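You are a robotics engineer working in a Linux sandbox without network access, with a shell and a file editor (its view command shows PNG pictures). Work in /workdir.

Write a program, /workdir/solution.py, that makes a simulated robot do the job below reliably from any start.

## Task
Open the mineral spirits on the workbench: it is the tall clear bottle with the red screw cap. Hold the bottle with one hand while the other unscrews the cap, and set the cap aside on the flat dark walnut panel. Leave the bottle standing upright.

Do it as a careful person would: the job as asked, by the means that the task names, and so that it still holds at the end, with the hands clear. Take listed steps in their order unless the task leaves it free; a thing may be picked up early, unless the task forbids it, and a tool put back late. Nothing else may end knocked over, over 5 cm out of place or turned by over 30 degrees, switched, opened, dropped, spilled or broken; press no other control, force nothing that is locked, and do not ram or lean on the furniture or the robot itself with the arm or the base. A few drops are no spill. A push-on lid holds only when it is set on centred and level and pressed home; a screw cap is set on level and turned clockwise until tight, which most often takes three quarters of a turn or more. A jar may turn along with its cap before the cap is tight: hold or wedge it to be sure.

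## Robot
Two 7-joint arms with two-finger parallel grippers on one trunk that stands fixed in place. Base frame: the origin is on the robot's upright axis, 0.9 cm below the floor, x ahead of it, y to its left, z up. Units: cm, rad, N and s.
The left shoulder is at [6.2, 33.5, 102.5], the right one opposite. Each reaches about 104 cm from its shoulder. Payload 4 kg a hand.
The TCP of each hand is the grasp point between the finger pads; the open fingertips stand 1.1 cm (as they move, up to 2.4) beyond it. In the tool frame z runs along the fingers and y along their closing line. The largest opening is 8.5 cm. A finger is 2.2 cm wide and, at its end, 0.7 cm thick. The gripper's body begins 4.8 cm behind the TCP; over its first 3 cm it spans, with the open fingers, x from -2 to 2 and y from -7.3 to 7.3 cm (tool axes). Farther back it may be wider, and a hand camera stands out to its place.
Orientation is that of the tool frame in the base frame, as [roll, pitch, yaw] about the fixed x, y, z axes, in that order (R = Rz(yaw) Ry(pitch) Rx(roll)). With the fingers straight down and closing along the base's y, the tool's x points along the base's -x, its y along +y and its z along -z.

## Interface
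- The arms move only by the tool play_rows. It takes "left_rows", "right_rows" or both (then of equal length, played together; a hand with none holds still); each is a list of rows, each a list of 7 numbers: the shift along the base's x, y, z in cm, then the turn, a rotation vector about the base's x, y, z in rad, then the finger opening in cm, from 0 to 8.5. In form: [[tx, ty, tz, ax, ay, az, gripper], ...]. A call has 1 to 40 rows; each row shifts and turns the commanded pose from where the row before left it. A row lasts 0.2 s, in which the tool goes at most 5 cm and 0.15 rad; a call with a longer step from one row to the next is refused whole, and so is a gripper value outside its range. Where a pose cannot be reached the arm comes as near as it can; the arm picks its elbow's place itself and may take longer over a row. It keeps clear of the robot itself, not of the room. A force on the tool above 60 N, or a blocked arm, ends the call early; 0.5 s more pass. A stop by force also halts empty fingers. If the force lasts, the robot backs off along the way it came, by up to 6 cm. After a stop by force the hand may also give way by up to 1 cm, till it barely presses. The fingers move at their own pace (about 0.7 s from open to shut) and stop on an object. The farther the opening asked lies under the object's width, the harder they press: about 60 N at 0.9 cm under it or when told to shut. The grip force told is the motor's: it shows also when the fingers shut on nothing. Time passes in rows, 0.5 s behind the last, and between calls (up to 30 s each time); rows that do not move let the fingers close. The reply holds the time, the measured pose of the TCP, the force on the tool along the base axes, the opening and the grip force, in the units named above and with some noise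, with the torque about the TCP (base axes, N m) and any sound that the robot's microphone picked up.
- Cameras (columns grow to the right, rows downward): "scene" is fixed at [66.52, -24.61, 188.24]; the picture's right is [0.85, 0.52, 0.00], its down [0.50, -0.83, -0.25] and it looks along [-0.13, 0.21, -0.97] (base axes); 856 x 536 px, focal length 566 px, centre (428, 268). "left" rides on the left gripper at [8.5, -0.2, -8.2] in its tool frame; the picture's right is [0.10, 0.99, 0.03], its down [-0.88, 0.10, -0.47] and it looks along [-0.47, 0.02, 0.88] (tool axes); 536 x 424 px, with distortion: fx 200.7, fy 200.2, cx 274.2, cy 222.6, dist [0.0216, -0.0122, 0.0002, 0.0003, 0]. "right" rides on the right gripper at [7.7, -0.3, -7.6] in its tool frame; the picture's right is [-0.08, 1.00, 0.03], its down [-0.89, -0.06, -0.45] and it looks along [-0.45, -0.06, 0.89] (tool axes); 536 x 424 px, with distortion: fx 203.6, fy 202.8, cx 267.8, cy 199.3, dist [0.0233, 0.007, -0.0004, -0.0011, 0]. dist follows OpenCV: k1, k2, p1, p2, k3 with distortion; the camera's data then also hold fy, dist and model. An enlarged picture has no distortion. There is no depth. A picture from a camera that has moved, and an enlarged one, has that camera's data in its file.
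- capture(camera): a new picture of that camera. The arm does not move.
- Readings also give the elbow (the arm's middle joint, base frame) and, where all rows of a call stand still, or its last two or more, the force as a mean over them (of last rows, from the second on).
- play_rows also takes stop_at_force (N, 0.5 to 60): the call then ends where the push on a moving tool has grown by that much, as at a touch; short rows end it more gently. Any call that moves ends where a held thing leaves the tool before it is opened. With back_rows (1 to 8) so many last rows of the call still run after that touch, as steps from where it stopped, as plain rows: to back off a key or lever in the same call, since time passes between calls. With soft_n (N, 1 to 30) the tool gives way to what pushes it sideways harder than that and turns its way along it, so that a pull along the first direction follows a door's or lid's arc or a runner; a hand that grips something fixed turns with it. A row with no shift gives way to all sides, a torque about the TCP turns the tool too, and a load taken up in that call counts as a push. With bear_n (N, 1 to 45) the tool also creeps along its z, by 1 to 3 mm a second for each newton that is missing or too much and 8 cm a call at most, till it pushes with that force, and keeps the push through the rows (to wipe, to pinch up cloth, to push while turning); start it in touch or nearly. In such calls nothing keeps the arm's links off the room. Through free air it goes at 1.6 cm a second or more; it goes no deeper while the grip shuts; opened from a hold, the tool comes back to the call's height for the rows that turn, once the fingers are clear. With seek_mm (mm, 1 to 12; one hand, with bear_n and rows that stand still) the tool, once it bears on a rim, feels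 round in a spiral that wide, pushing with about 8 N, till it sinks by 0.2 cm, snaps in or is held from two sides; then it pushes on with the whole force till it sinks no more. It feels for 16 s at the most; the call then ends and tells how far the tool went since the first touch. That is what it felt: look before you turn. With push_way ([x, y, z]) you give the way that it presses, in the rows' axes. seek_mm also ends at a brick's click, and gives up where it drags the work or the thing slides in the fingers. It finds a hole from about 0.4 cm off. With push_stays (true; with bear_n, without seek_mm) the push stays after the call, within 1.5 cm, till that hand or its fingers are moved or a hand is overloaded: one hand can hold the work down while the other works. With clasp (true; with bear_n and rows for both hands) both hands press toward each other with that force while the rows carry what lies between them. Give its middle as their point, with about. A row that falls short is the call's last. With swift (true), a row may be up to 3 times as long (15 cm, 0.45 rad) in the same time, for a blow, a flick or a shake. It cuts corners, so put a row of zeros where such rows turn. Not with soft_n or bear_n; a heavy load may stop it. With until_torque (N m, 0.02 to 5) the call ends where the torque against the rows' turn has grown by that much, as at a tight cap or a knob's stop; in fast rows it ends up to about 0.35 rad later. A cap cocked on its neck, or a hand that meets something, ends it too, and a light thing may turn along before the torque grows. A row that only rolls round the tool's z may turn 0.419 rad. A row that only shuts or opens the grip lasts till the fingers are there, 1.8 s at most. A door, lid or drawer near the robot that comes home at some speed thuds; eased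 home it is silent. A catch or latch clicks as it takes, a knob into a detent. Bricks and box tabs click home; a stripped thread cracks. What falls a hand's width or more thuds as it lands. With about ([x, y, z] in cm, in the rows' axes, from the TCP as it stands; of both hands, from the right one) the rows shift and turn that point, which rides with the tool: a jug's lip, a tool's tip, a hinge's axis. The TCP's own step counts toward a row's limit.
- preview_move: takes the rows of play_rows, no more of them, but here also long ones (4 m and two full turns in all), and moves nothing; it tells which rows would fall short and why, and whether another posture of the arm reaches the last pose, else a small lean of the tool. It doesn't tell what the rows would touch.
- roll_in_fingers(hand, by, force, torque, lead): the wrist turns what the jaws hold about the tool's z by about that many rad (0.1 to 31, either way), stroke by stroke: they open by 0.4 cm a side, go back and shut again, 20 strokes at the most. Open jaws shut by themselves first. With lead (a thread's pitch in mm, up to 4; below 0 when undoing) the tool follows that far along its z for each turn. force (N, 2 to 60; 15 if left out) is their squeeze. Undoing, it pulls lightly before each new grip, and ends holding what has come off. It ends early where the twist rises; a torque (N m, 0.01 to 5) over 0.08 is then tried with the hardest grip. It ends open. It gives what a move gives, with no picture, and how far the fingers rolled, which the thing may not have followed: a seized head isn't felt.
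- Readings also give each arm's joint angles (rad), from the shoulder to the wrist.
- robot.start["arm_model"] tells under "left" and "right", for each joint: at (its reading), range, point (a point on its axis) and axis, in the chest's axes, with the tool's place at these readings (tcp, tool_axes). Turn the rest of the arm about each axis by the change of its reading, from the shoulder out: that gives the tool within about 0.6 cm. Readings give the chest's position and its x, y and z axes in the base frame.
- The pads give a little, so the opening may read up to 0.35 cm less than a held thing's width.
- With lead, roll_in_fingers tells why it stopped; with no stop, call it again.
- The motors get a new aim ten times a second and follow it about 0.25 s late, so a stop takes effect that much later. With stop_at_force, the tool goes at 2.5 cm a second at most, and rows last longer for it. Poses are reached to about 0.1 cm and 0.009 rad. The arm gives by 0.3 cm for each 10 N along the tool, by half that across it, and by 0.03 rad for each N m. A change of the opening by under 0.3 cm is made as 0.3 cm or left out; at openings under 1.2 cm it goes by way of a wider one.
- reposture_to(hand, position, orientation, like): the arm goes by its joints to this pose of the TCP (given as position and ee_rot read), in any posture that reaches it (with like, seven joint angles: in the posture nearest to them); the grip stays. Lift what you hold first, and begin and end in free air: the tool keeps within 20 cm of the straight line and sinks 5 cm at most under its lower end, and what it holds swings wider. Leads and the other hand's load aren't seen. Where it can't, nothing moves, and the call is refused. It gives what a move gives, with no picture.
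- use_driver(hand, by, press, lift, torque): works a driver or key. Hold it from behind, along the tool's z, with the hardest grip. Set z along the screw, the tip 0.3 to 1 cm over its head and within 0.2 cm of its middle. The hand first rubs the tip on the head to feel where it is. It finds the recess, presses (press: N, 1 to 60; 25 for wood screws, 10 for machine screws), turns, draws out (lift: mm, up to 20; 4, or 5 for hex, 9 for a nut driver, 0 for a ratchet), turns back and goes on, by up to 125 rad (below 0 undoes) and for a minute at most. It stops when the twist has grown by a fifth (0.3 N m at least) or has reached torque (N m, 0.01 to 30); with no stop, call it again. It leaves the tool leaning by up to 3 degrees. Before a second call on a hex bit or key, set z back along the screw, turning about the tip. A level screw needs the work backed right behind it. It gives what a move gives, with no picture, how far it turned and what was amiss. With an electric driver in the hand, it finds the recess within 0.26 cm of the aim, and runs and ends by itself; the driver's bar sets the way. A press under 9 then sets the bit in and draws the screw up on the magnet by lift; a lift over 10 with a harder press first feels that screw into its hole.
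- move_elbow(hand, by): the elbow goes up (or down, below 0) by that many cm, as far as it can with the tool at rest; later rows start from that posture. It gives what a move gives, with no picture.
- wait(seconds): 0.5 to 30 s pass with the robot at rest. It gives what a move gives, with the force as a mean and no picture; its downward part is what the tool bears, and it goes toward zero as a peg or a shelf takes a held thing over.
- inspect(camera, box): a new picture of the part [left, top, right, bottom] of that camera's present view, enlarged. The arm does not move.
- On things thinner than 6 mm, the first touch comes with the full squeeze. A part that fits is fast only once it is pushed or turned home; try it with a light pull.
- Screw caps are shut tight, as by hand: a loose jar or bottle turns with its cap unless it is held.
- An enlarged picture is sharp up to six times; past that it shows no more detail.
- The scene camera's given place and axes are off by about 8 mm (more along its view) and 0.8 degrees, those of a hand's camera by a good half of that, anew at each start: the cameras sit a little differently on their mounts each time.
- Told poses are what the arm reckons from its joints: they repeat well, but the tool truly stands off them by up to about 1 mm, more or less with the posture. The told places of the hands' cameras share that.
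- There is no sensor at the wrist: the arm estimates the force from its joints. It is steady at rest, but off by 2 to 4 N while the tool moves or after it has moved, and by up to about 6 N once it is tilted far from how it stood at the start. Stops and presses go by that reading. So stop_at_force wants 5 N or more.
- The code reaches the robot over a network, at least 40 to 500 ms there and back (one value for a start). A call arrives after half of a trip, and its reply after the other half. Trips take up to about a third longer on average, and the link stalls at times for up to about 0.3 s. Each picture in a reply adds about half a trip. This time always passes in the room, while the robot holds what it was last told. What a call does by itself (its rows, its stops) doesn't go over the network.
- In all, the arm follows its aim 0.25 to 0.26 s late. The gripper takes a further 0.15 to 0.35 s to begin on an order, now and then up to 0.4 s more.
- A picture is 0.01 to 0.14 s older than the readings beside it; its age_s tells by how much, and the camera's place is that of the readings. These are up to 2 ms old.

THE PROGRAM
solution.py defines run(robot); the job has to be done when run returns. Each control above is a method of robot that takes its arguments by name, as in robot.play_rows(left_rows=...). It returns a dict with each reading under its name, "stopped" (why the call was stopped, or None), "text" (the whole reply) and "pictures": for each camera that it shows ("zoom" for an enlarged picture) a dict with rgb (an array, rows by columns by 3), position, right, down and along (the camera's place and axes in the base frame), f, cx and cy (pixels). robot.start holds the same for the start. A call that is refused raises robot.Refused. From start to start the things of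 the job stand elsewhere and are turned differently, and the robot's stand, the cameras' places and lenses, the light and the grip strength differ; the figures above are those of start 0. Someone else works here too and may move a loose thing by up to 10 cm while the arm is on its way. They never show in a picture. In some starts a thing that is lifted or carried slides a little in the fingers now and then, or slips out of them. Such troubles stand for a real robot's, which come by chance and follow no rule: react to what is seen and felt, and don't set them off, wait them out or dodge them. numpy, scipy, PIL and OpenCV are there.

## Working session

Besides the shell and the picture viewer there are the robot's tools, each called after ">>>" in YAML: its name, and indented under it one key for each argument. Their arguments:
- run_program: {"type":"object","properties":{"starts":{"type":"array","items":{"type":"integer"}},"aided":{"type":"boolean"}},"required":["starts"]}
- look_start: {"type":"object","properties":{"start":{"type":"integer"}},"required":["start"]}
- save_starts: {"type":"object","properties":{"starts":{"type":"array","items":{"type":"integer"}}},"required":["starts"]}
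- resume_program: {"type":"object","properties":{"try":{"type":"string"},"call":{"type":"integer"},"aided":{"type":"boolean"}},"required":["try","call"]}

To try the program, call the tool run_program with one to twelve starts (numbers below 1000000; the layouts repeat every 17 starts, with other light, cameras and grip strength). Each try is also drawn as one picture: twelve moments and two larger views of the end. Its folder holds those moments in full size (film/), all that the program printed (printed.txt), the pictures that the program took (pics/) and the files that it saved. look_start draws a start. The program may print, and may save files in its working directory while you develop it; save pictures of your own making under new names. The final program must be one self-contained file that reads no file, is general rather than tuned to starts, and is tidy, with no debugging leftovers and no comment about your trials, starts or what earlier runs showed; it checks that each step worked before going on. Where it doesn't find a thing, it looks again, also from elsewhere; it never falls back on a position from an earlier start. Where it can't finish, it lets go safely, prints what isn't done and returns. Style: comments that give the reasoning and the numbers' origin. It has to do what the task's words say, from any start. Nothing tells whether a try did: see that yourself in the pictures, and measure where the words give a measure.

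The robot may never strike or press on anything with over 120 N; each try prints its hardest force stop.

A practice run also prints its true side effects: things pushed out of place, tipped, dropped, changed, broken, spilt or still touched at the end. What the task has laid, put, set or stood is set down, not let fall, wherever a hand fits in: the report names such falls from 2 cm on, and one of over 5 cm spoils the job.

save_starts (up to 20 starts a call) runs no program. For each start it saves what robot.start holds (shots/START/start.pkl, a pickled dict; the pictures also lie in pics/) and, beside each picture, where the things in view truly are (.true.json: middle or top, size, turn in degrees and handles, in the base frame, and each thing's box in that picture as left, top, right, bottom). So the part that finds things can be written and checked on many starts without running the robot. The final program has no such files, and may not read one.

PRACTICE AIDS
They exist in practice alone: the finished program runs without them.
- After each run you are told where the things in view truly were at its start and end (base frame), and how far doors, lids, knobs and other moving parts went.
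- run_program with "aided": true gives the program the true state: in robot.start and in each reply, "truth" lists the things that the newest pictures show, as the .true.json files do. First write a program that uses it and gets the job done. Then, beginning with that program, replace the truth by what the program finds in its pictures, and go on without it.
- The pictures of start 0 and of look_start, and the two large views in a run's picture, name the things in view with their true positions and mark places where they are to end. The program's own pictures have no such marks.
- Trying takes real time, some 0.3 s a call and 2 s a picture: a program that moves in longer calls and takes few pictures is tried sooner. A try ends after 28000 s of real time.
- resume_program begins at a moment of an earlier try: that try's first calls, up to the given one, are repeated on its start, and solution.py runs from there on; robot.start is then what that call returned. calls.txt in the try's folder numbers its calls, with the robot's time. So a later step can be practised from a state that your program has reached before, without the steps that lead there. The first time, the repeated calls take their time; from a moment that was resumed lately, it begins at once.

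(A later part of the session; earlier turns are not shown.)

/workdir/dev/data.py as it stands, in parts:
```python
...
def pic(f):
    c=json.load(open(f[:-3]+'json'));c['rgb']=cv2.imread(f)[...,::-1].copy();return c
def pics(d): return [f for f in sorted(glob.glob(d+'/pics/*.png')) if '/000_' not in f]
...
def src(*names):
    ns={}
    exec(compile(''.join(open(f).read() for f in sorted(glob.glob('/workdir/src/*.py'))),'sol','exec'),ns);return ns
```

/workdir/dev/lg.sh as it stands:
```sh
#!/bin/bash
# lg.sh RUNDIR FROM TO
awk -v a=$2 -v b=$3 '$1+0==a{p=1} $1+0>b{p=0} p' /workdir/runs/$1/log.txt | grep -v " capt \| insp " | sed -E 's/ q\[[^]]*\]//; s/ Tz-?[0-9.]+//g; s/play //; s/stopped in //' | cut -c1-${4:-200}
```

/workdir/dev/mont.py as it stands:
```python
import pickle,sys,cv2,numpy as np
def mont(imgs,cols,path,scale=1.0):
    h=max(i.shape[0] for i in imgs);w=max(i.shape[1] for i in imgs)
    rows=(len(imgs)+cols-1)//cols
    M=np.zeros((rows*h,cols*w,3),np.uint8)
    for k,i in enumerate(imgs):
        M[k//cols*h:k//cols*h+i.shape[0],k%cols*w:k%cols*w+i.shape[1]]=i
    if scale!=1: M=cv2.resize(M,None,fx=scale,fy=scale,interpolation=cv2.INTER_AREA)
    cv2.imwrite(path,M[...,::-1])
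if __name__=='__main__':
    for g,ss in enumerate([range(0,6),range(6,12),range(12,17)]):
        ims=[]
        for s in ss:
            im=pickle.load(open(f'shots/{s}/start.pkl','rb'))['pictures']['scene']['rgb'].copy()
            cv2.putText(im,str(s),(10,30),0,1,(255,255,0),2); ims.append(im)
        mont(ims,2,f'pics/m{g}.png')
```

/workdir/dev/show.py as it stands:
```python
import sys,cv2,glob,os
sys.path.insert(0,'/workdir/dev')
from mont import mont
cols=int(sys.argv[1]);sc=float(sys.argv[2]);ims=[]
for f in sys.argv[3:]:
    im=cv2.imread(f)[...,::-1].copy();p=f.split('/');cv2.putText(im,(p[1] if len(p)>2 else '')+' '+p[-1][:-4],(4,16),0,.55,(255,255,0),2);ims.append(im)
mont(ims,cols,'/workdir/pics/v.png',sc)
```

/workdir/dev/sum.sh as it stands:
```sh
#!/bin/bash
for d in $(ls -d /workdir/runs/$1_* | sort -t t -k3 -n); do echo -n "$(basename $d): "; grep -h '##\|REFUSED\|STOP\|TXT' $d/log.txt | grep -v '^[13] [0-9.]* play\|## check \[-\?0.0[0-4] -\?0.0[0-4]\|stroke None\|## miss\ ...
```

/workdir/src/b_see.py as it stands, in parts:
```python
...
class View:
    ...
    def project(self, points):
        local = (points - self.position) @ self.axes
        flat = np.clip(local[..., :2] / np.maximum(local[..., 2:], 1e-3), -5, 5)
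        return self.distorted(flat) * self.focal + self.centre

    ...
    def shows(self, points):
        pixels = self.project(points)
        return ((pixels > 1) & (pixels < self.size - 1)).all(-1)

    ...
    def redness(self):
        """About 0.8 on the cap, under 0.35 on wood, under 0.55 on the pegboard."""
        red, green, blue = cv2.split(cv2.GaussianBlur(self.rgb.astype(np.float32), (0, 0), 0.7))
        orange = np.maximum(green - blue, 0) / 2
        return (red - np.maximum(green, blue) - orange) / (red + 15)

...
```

>>> run_program:
  starts: [0,1,3,4,5,6,7,8]
  aided: true

```text
start 0: the program ran to its end; ended at 195 s after 132 calls; force stops 0; side effects: none; picture: runs/041_start0/film.png
truly, at the start (base frame, cm): mineral spirits middle [64.7, 6.3, 94.5], turned -117.0 degrees; walnut back panel middle [75.7, -23.6, 84.1], turned -14.0 degrees; lid middle [64.7, 6.3, 105.3], turned -33.0 degrees; vice screw bar middle [50.5, 25.6, 87.5], turned to 0.0 degrees (shut 0.0, open 200.0); vice jaw middle [57.4, 26.2, 89.8], slid to 0.0 (shut 0.0, open 7.5)
truly, at the end (base frame, cm): mineral spirits middle [64.7, 6.4, 94.5], turned -115.0 degrees; walnut back panel middle [75.7, -23.6, 84.1], turned -14.0 degrees
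truly, parts that move: vice screw bar turns from 0 (shut) to 200 (open) degrees: 0 at the start, 0 to 0 on the way, 0 at the end; vice jaw slides from 0 (shut) to 75 (open) mm: 0 at the start, 0 to 0 on the way, 0 at the end; water spray bottle trigger turns from 0 (shut) to 20 (open) degrees: -0 at the start, -0 to -0 on the way, -0 at the end; left workbench drawer slides from 0 (shut) to 360 (open) mm: 0 at the start, 0 to 0 on the way, 0 at the end
dropped at row 4
Stopped, as the cap is not in sight on the bench. Not done: set the cap on the panel

start 1: the program ran to its end; ended at 228 s after 144 calls; force stops 0; side effects: none; picture: runs/041_start1/film.png
truly, at the start (base frame, cm): mineral spirits middle [67.7, -2.1, 106.6], turned 0.0 degrees; walnut back panel middle [70.0, -31.7, 94.7], turned 56.0 degrees; vice screw bar middle [50.6, 28.5, 98.6], turned to 0.0 degrees (shut 0.0, open 200.0); vice jaw middle [58.5, 28.0, 101.2], slid to 0.0 (shut 0.0, open 8.5); lid middle [67.7, -2.1, 118.8], turned 0.0 degrees
truly, at the end (base frame, cm): mineral spirits middle [67.8, -2.0, 106.6], turned 3.0 degrees; walnut back panel middle [70.0, -31.7, 94.7], turned 56.0 degrees; vice jaw middle [58.5, 28.0, 101.2], slid to 0.0 (shut 0.0, open 8.5); vice screw bar middle [50.6, 28.5, 98.6], turned to 0.0 degrees (shut 0.0, open 200.0); lid middle [69.5, -31.4, 96.9], turned -84.0 degrees; water spray bottle trigger middle [86.7, 13.1, 112.9], turned to -0.0 degrees (shut 0.0, open 20.0)
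truly, parts that move: vice screw bar turns from 0 (shut) to 200 (open) degrees: 0 at the start, 0 to 0 on the way, 0 at the end; vice jaw slides from 0 (shut) to 85 (open) mm: 0 at the start, 0 to 0 on the way, 0 at the end; water spray bottle trigger turns from 0 (shut) to 20 (open) degrees: -0 at the start, -0 to -0 on the way, -0 at the end; left workbench drawer slides from 0 (shut) to 399 (open) mm: 0 at the start, 0 to 0 on the way, 0 at the end
dropped at row 5
The cap is not set down on the panel yet: taking it up again.
Done: the bottle is open and its cap lies on the walnut panel.

start 3: the program ran to its end; ended at 263 s after 171 calls; force stops 0; side effects: white spirit/cap was dropped, not set down; picture: runs/041_start3/film.png
truly, at the start (base frame, cm): mineral spirits middle [90.2, 5.6, 103.5], turned -86.0 degrees; walnut back panel middle [76.7, -30.2, 92.0], turned -139.0 degrees; vice screw bar middle [53.6, 26.4, 95.8], turned to -0.0 degrees (shut 0.0, open 200.0); vice jaw middle [61.3, 26.8, 98.3], slid to -0.0 (shut 0.0, open 8.2)
truly, at the end (base frame, cm): mineral spirits middle [90.2, 5.6, 103.5], turned -86.0 degrees; walnut back panel middle [76.2, -30.6, 92.0], turned -138.0 degrees; vice jaw middle [61.3, 26.8, 98.3], slid to -0.0 (shut 0.0, open 8.2); vice screw bar middle [53.6, 26.4, 95.8], turned to -0.0 degrees (shut 0.0, open 200.0)
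truly, parts that move: vice screw bar turns from 0 (shut) to 200 (open) degrees: -0 at the start, -0 to -0 on the way, -0 at the end; vice jaw slides from 0 (shut) to 82 (open) mm: -0 at the start, -0 to -0 on the way, -0 at the end; water spray bottle trigger turns from 0 (shut) to 20 (open) degrees: -0 at the start, -0 to -0 on the way, -0 at the end; left workbench drawer slides from 0 (shut) to 395 (open) mm: 0 at the start, 0 to 0 on the way, 0 at the end
dropped at row 14
The cap is not set down on the panel yet: taking it up again.
The cap is not set down on the panel yet: taking it up again.
Done: the bottle is open and its cap lies on the walnut panel.

start 4: the program ran to its end; ended at 179 s after 127 calls; force stops 0; side effects: none; picture: runs/041_start4/film.png
truly, at the start (base frame, cm): mineral spirits middle [61.8, 3.4, 94.6], turned -100.0 degrees; walnut back panel middle [73.3, -15.0, 84.1], turned -61.0 degrees; lid middle [61.8, 3.4, 105.4], turned -100.0 degrees; vice screw bar middle [49.7, 30.3, 87.6], turned to -0.0 degrees (shut 0.0, open 200.0); vice jaw middle [56.8, 30.7, 89.8], slid to -0.0 (shut 0.0, open 7.5)
truly, at the end (base frame, cm): mineral spirits middle [62.1, 3.4, 94.6], turned -102.0 degrees; walnut back panel middle [73.3, -15.0, 84.1], turned -61.0 degrees
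truly, parts that move: vice screw bar turns from 0 (shut) to 200 (open) degrees: -0 at the start, -0 to -0 on the way, -0 at the end; vice jaw slides from 0 (shut) to 75 (open) mm: -0 at the start, -0 to -0 on the way, -0 at the end; water spray bottle trigger turns from 0 (shut) to 20 (open) degrees: -0 at the start, -0 to -0 on the way, -0 at the end
dropped at row 5
The cap is not set down on the panel yet: taking it up again.
Stopped, as the cap lies where no hand can take it. Not done: set the cap on the panel

start 5: the program ran to its end; ended at 254 s after 171 calls; force stops 0; side effects: none; picture: runs/041_start5/film.png
truly, at the start (base frame, cm): mineral spirits middle [70.4, 15.5, 103.0], turned 59.0 degrees; walnut back panel middle [83.0, -21.3, 91.5], turned 165.0 degrees; vice screw bar middle [51.1, 28.5, 95.3], turned to -0.0 degrees (shut 0.0, open 200.0); vice jaw middle [58.7, 29.2, 97.7], slid to -0.0 (shut 0.0, open 8.2); lid middle [70.4, 15.5, 114.8], turned 132.0 degrees
truly, at the end (base frame, cm): mineral spirits middle [70.6, 15.7, 103.0], turned 59.0 degrees; walnut back panel middle [83.0, -21.3, 91.5], turned 165.0 degrees; vice jaw middle [58.7, 29.2, 97.7], slid to -0.0 (shut 0.0, open 8.2); vice screw bar middle [51.1, 28.5, 95.3], turned to -0.0 degrees (shut 0.0, open 200.0)
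truly, parts that move: vice screw bar turns from 0 (shut) to 200 (open) degrees: -0 at the start, -0 to -0 on the way, -0 at the end; vice jaw slides from 0 (shut) to 82 (open) mm: -0 at the start, -0 to -0 on the way, -0 at the end; water spray bottle trigger turns from 0 (shut) to 20 (open) degrees: -0 at the start, -0 to -0 on the way, -0 at the end; left workbench drawer slides from 0 (shut) to 394 (open) mm: 0 at the start, 0 to 0 on the way, 0 at the end
dropped at row 6
The cap is not set down on the panel yet: taking it up again.
The cap is not set down on the panel yet: taking it up again.
Done: the bottle is open and its cap lies on the walnut panel.

start 6: the program ran to its end; ended at 195 s after 132 calls; force stops 0; side effects: white spirit/cap on the floor; picture: runs/041_start6/film.png
truly, at the start (base frame, cm): mineral spirits middle [65.7, -9.0, 93.6], turned 160.0 degrees; walnut back panel middle [71.1, -30.2, 83.1], turned 126.0 degrees; lid middle [65.7, -9.0, 104.4], turned -152.0 degrees; vice screw bar middle [54.6, 21.6, 86.6], turned to 0.0 degrees (shut 0.0, open 200.0); vice jaw middle [61.5, 20.9, 88.8], slid to 0.0 (shut 0.0, open 7.5)
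truly, at the end (base frame, cm): mineral spirits middle [65.7, -8.9, 93.6], turned 161.0 degrees; walnut back panel middle [71.1, -30.2, 83.1], turned 126.0 degrees
truly, parts that move: vice screw bar turns from 0 (shut) to 200 (open) degrees: 0 at the start, 0 to 0 on the way, 0 at the end; vice jaw slides from 0 (shut) to 75 (open) mm: 0 at the start, 0 to 0 on the way, 0 at the end; water spray bottle trigger turns from 0 (shut) to 20 (open) degrees: -0 at the start, -0 to -0 on the way, -0 at the end
dropped at row 12
Stopped, as the cap is not in sight on the bench. Not done: set the cap on the panel

start 7: the program ran to its end; ended at 194 s after 134 calls; force stops 0; side effects: none; picture: runs/041_start7/film.png
truly, at the start (base frame, cm): mineral spirits middle [88.6, 0.0, 97.4], turned -5.0 degrees; walnut back panel middle [77.2, -30.5, 86.6], turned 34.0 degrees; vice screw bar middle [57.0, 23.7, 90.1], turned to -0.0 degrees (shut 0.0, open 200.0); vice jaw middle [64.3, 23.5, 92.4], slid to -0.0 (shut 0.0, open 7.7)
truly, at the end (base frame, cm): mineral spirits middle [88.7, -0.1, 97.4], turned -3.0 degrees; walnut back panel middle [77.2, -30.5, 86.6], turned 34.0 degrees
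truly, parts that move: vice screw bar turns from 0 (shut) to 200 (open) degrees: -0 at the start, -0 to -0 on the way, -0 at the end; vice jaw slides from 0 (shut) to 77 (open) mm: -0 at the start, -0 to -0 on the way, -0 at the end; water spray bottle trigger turns from 0 (shut) to 20 (open) degrees: -0 at the start, -0 to -0 on the way, -0 at the end; left workbench drawer slides from 0 (shut) to 371 (open) mm: 0 at the start, 0 to 0 on the way, 0 at the end
dropped at row 13
Stopped, as the cap is not in sight on the bench. Not done: set the cap on the panel

start 8: the program ran to its end; ended at 254 s after 134 calls; force stops 0; side effects: none; picture: runs/041_start8/film.png
truly, at the start (base frame, cm): mineral spirits middle [76.0, 7.2, 95.3], turned -170.0 degrees; walnut back panel middle [76.6, -11.9, 84.7], turned 69.0 degrees; vice screw bar middle [55.6, 26.6, 88.2], turned to -0.0 degrees (shut 0.0, open 200.0); vice jaw middle [62.7, 26.8, 90.4], slid to -0.0 (shut 0.0, open 7.6); lid middle [76.0, 7.2, 106.2], turned -102.0 degrees
truly, at the end (base frame, cm): mineral spirits middle [76.1, 7.1, 95.3], turned -173.0 degrees; walnut back panel middle [76.6, -11.9, 84.7], turned 69.0 degrees
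truly, parts that move: vice screw bar turns from 0 (shut) to 200 (open) degrees: -0 at the start, -0 to -0 on the way, -0 at the end; vice jaw slides from 0 (shut) to 76 (open) mm: -0 at the start, -0 to -0 on the way, -0 at the end; water spray bottle trigger turns from 0 (shut) to 20 (open) degrees: -0 at the start, -0 to -0 on the way, -0 at the end; left workbench drawer slides from 0 (shut) to 365 (open) mm: 0 at the start, 0 to 0 on the way, 0 at the end
dropped at row 3
Stopped, as the cap is not in sight on the bench. Not done: set the cap on the panel
```

```bash
cd /workdir && dev/sum.sh 041 | sed -E 's/: .*plan [^;]*;/: /' | grep -v '^$' | cut -c1-900; for s in 0 3 4 5 6 7 8; do echo -n "$s: "; grep -o "^[0-9]* .*lid\[[^]]*\] y[-0-9]* t[0-9]*" runs/041_start$s/log.txt | sed -E 's/^([0-9]+) .*lid/\1/' | uniq -f1 | tail -3 | tr '\n' ';'; echo; done; ls runs/041_start0/pics | tail -8; ls runs/041_start0/film
```

```text
041_start0: panel 0.79 [76.50 -23.50 84.16] [14.00 7.56];114 156.6 play left TXT heard: thud;loose [];loose [];loose [];dropped at row 4
Stopped, as the cap is not in sight on the bench. Not done: set the cap on the panel
041_start1: panel 0.75 [69.50 -31.50 94.92] [15.00 8.10];110 167.0 play left TXT heard: thud;loose [[62.33 -22.53 98.30]];panel 0.63 [69.00 -31.50 94.92] [15.00 8.10];edge -3.67;pick right 0.18 1.10;fit [62.85 -22.90 98.04] [0.25 -0.28 -0.61] 1.80 0.01;touch 98.76;touch 98.76;loose [[68.76 -31.08 98.51]];panel 0.63 [69.00 -31.50 94.92] [15.00 8.10];edge -7.85;The cap is not set down on the panel yet: taking it up again.
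Done: the bottle is open and its cap lies on the walnut panel.
041_start3: 107 reposture_to right REFUSED it found no way there; nothing moved;panel 0.62 [78.00 -31.50 92.06] [15.00 8.10];113 161.3 play left TXT heard: thud;loose [[80.71 -20.83 93.04]];panel 0.65 [77.00 -30.50 92.06] [15.00 8.10];edge 0.96;pick right 0.16 1.10;fit [80.77 -20.55 92.90] [-0.01 -0.03 -0.13] 1.74 0.01;loose [[80.77 -20.88 92.92]];panel 0.66 [76.50 -30.50 92.06] [15.00 8.10];edge 1.35;pick right 0.16 1.10;fit [80.72 -20.37 92.96] [-0.07 0.14 0.04] 1.73 0.02;touch 95.56;touch 95.55;loose [[76.87 -31.03 94.42]];panel 0.64 [76.50 -31.00 92.06] [15.00 8.10];edge -7.84;The cap is not set down on the panel yet: taking it up again.
Done: the bottle is open and its cap lies on the walnut panel.
041_start4: panel 0.59 [74.00 -15.50 84.58] [13.00 7.02];114 154.2 play left TXT heard: thud;loose [];loose [[69.39 5.03 87.02]];panel 0.66 [73.50 -15.50 84.58] [13.00 7.02];edge 12.15;The cap is not set down on the panel yet: taking it up again.
Stopped, as the cap lies where no hand can take it. Not done: set the cap on the panel
041_start5: panel 0.79 [82.50 -21.00 92.14] [15.00 8.10];113 150.6 play left TXT heard: thud;loose [[64.87 -21.91 93.85]];panel 0.76 [82.50 -21.00 92.14] [15.00 8.10];edge 8.69;pick right 0.19 1.10;fit [65.55 -22.60 92.46] [0.09 -0.44 -1.09] 1.84 0.01;137 190.4 play right STOP stopped in row 30 (right hand): the held thing left the tool; the commanded pose is now the measured one;carried stopped in row 30 (right hand): the held thing left the tool; the commanded pose is now the measured one;loose [[77.17 -21.23 95.22]];panel 0.74 [82.50 -21.00 92.14] [15.00 8.10];edge -3.01;pick right 0.16 1.10;fit [77.63 -21.24 94.57] [0.00 0.04 -0.20] 1.84 0.01;touch 95.26;touch 95.26;loose [[82.38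 -20.93 95.00]];panel 0.73 [82.50 -21.00 92.14] [15.00 8.10];edge -7.97;The cap is not set down on the panel yet: taking it up again.
Done: the bottle is open and its cap lies on the walnut panel.
041_start6: panel 0.58 [70.00 -31.00 82.55] [15.00 8.10];114 162.1 play left TXT heard: thud, thud;loose [];loose [];loose [];dropped at row 12
Stopped, as the cap is not in sight on the bench. Not done: set the cap on the panel
041_start7: panel 0.59 [77.00 -30.50 87.79] [14.00 7.56];116 161.4 play left TXT heard: thud;loose [];loose [];loose [];dropped at row 13
Stopped, as the cap is not in sight on the bench. Not done: set the cap on the panel
041_start8: panel 0.68 [76.50 -12.50 86.21] [13.00 7.02];116 211.5 play left TXT heard: thud;loose [];loose [];loose [];dropped at row 3
Stopped, as the cap is not in sight on the bench. Not done: set the cap on the panel
0: 104[64.8 6.5 109.4] y-100 t0;113[67.7 -0.8 109.3] y-106 t0;114[77.4 15.0 84.8] y65 t90;
3: 160[80.6 -20.3 99.3] y-178 t0;161[76.7 -30.6 98.9] y175 t0;162[76.8 -30.5 94.1] y175 t0;
4: 104[61.9 3.2 109.6] y-168 t0;113[64.6 -1.2 109.4] y-174 t2;114[69.5 4.4 84.3] y-98 t178;
5: 162[82.9 -21.0 93.7] y10 t178;163[82.9 -20.9 93.7] y10 t178;164[82.9 -20.9 93.6] y10 t180;
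6: 106[65.7 -8.8 108.4] y140 t0;107[65.7 -8.8 108.5] y140 t0;113[68.4 -21.7 105.7] y130 t0;
7: 108[88.8 0.1 112.6] y-37 t0;115[81.6 -19.0 109.2] y-55 t0;116[85.7 -17.8 86.7] y-80 t180;
8: 108[76.2 7.2 110.3] y-171 t0;115[76.3 4.4 110.3] y-174 t0;116[111.9 -0.7 85.4] y-175 t90;
147_scene.json
147_scene.png
151_left.json
151_left.png
152_right.json
152_right.png
153_scene.json
153_scene.png
00_0s.png
01_18s.png
02_30s.png
03_53s.png
04_70s.png
05_87s.png
06_99s.png
07_118s.png
08_144s.png
09_168s.png
10_178s.png
11_195s.png
```

```bash
cd /workdir && python3 dev/show.py 2 0.8 $(for s in 0 4 7 8; do ls runs/041_start$s/pics/*scene.png | tail -2 | head -1; done); dev/lg.sh 041_start3 128 138 210; dev/lg.sh 041_start3 156 168 210
```

```text
129 187.0 right n13 p[76.28 -21.29 101.86] |l F[0 0 2] o4.53/0 |r F[1 -1 -2] o8.53/0 min[90.2 5.6 103.5] y-86 t0 lid[80.6 -20.7 92.2] y-179 t0
131 189.4 right n7 p[76.24 -21.28 101.82] |l F[0 0 2] o4.53/0 |r F[0 1 -1] o8.53/0 min[90.2 5.6 103.5] y-86 t0 lid[80.6 -20.7 92.2] y-179 t0
## fit [80.77 -20.55 92.90] [-0.01 -0.03 -0.13] 1.74 0.01
133 191.1 right n3 p[80.32 -20.70 96.50] |l F[1 0 1] o4.53/0 |r F[-1 -1 -2] o5.83/0 min[90.2 5.6 103.5] y-86 t0 lid[80.6 -20.7 92.2] y-179 t0
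134 193.9 right n13 p[80.38 -20.69 95.18] |l F[0 0 1] o4.53/0 |r F[-1 1 0] o5.83/0 min[90.2 5.6 103.5] y-86 t0 lid[80.6 -20.7 92.2] y-179 t0 STOP row 10 (right hand): the force on the tool changed by as much as
135 194.8 right n1 p[80.33 -20.62 95.77] |l F[0 0 1] o4.53/0 |r F[-1 0 -3] o5.83/0 min[90.2 5.6 103.5] y-86 t0 lid[80.6 -20.7 92.2] y-179 t0
136 196.3 right n1 p[80.31 -20.68 95.87] |l F[1 0 1] o4.53/0 |r F[-1 1 -2] o2.91/0 min[90.2 5.6 103.5] y-86 t0 lid[80.6 -20.5 92.2] y-179 t0
137 198.0 right n5 p[80.33 -20.52 100.60] |l F[0 0 1] o4.53/0 |r F[0 0 -1] o3.19/0 min[90.2 5.6 103.5] y-86 t0 lid[80.6 -20.5 92.2] y-179 t0
138 200.9 right n11 p[66.95 -22.81 128.92] |l F[2 -1 1] o4.53/0 |r F[1 -1 0] o3.19/0 min[90.2 5.6 103.5] y-86 t0 lid[80.6 -20.5 92.2] y-179 t0
## fit [80.72 -20.37 92.96] [-0.07 0.14 0.04] 1.73 0.02
157 228.0 right n3 p[80.42 -20.32 96.61] |l F[2 0 1] o4.53/0 |r F[2 0 0] o5.83/0 min[90.2 5.6 103.5] y-86 t0 lid[80.6 -20.5 92.2] y-179 t0
158 231.3 right n13 p[80.34 -20.30 93.55] |l F[2 0 1] o4.53/0 |r F[4 -1 2] o5.83/0 min[90.2 5.6 103.5] y-86 t0 lid[80.6 -20.5 92.2] y-179 t0
159 233.2 right n1 p[80.32 -20.34 93.61] |l F[2 0 1] o4.53/0 |r F[3 -1 1] o3.53/21 min[90.2 5.6 103.5] y-86 t0 lid[80.6 -20.3 92.2] y-178 t0
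160 235.6 right n8 p[80.34 -20.34 100.70] |l F[2 0 1] o4.53/0 |r F[0 0 -1] o3.53/21 min[90.2 5.6 103.5] y-86 t0 lid[80.6 -20.3 99.3] y-178 t0
161 242.3 right n30 p[76.44 -30.59 100.30] |l F[2 0 1] o4.53/0 |r F[3 -1 -2] o3.53/22 min[90.2 5.6 103.5] y-86 t0 lid[76.7 -30.6 98.9] y175 t0
## carried None
162 247.8 right n40 p[76.48 -30.50 95.56] |l F[2 0 1] o4.53/0 |r F[2 -2 0] o3.53/21 min[90.2 5.6 103.5] y-86 t0 lid[76.8 -30.5 94.1] y175 t0 STOP row 24 (right hand): the force on the tool changed by as much as
## touch 95.56
163 249.5 right n22 p[76.49 -30.49 95.55] |l F[2 0 0] o4.53/0 |r F[1 -2 0] o3.53/21 min[90.2 5.6 103.5] y-86 t0 lid[76.8 -30.5 94.1] y175 t0 STOP row 5 (right hand): the force on the tool changed by as much as 
## touch 95.55
164 251.0 right n1 p[76.40 -30.50 95.55] |l F[2 0 0] o4.53/0 |r F[1 -1 -1] o6.57/0 min[90.2 5.6 103.5] y-86 t0 lid[76.7 -30.5 94.1] y175 t0
165 252.6 right n4 p[76.40 -30.55 100.27] |l F[2 -1 0] o4.53/0 |r F[2 -1 -2] o6.57/0 min[90.2 5.6 103.5] y-86 t0 lid[76.7 -30.5 94.1] y175 t0
166 255.3 right n10 p[68.22 -30.82 128.88] |l F[2 -1 0] o4.53/0 |r F[2 0 -1] o6.57/0 min[90.2 5.6 103.5] y-86 t0 lid[76.7 -30.5 94.1] y175 t0
167 258.7 repo right n0 p[49.98 -23.96 136.00] |l F[2 0 1] o4.53/0 |r F[1 -1 0] o6.57/0 min[90.2 5.6 103.5] y-86 t0
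168 261.7 repo left n0 p[49.95 24.00 136.02] |l F[1 0 2] o4.53/0 |r F[1 -1 0] o6.57/0 min[90.2 5.6 103.5] y-86 t0
```

View /workdir/pics/v.png

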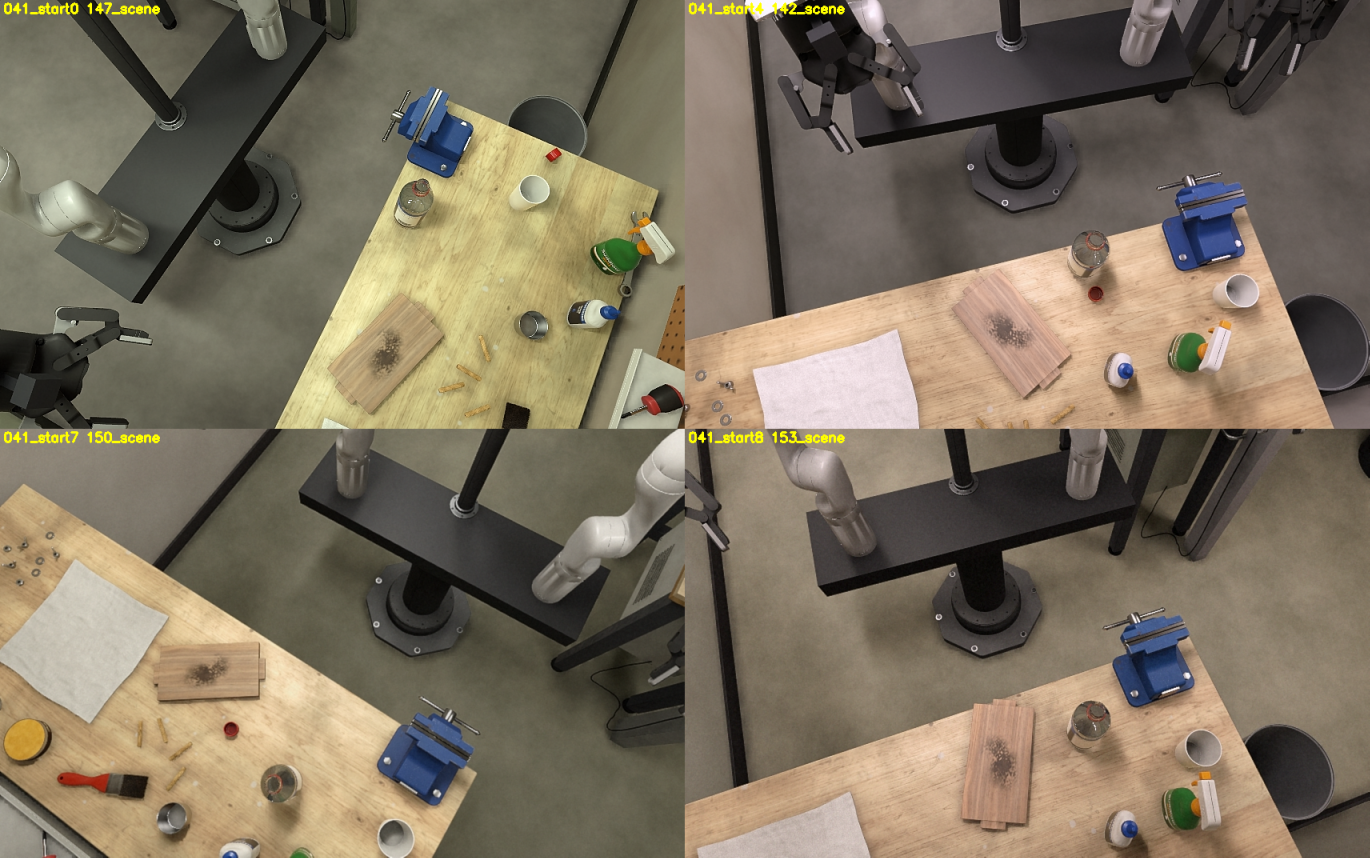

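```bash
cd /workdir && cat dev/data.py | head -40; ls runs/041_start7/pics | grep png | tail -9
```

```text
import glob,json,cv2,numpy as np,os,re,sys
np.set_printoptions(precision=2,suppress=True,linewidth=200)
sys.path.insert(0,'/workdir/dev')
from mont import mont
def pic(f):
    c=json.load(open(f[:-3]+'json'));c['rgb']=cv2.imread(f)[...,::-1].copy();return c
def pics(d): return [f for f in sorted(glob.glob(d+'/pics/*.png')) if '/000_' not in f]
SURV=sorted(glob.glob('/workdir/runs/01[56]_*'),key=lambda d:int(d.split('start')[1]))
def tr(d): return json.load(open(d+'/truth.json'))
def src(*names):
    ns={}
    exec(compile(''.join(open(f).read() for f in sorted(glob.glob('/workdir/src/*.py'))),'sol','exec'),ns);return ns
143_left.png
144_right.png
145_scene.png
148_left.png
149_right.png
150_scene.png
154_left.png
155_right.png
156_scene.png
```

```bash
cd /workdir && cat > dev/t_loose.py <<'EOF'
from data import *
S=src();S['LOG']=lambda *a,**k:0
cases=[('041_start7',[85.7,-17.8,86.7],143,156),('041_start4',[69.5,4.4,84.3],130,145),('041_start0',[79,37,84.8],140,153)]
ims=[]
for d,p,a,b in cases:
    p=np.array(p)
    for f in pics('/workdir/runs/'+d):
        if not a<=int(f.split('/')[-1][:3])<=b: continue
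        v=S['View'](pic(f));px=v.project(p).astype(int);r=v.redness()
        if not v.shows(p): continue
        x,y=np.clip(px,20,v.size-20)
        w=r[y-20:y+20,x-20:x+20];dist=np.linalg.norm(p-v.position)
        sp=[(round(np.linalg.norm(np.cross(p-v.position,s[0])),1),round(s[1]*dist,2),round(s[2],2)) for s in S['red_spots'](v)]
        print(d[-2:],f.split('/')[-1],round(w.max(),2),(w>.45).sum(),(w>.35).sum(),[tuple(map(float,s)) for s in sp if s[0]<6])
        ims.append(cv2.resize(v.rgb[y-20:y+20,x-20:x+20],None,fx=3.5,fy=3.5,interpolation=cv2.INTER_NEAREST))
mont(ims,9,'/workdir/pics/v.png',1)
EOF
python3 dev/t_loose.py
```

```text
t7 143_left.png 0.68 24 35 []
t7 144_right.png 0.75 41 50 [(0.6, 1.14, 0.9)]
t7 145_scene.png 0.71 217 250 [(0.8, 1.45, 0.92)]
t7 148_left.png 0.67 25 32 []
t7 149_right.png 0.76 40 53 [(0.8, 1.1, 0.98)]
t7 150_scene.png 0.71 217 249 [(0.8, 1.44, 0.91)]
t7 154_left.png 0.71 35 47 [(0.4, 1.0, 0.87)]
t7 155_right.png 0.76 46 55 [(0.5, 1.16, 0.87)]
t7 156_scene.png 0.7 217 248 [(0.8, 1.44, 0.92)]
t4 131_left.png 0.68 208 275 []
t4 132_right.png 0.09 0 0 []
t4 133_scene.png 0.12 0 0 []
t4 140_left.png 0.64 66 81 [(1.2, 1.24, 0.93)]
t4 141_right.png 0.73 49 62 [(0.7, 1.18, 0.87)]
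t4 142_scene.png 0.65 188 268 [(1.3, 1.38, 0.93)]
t4 145_left.png 0.71 79 90 [(1.1, 1.35, 0.88)]
t0 140_left.png 0.63 6 11 []
t0 141_right.png 0.73 22 28 []
t0 142_scene.png -0.02 0 0 []
t0 145_left.png 0.73 12 19 []
t0 146_right.png 0.73 23 40 []
t0 147_scene.png -0.02 0 0 []
t0 151_left.png 0.55 4 8 []
t0 152_right.png 0.18 0 0 []
t0 153_scene.png -0.01 0 0 []
```

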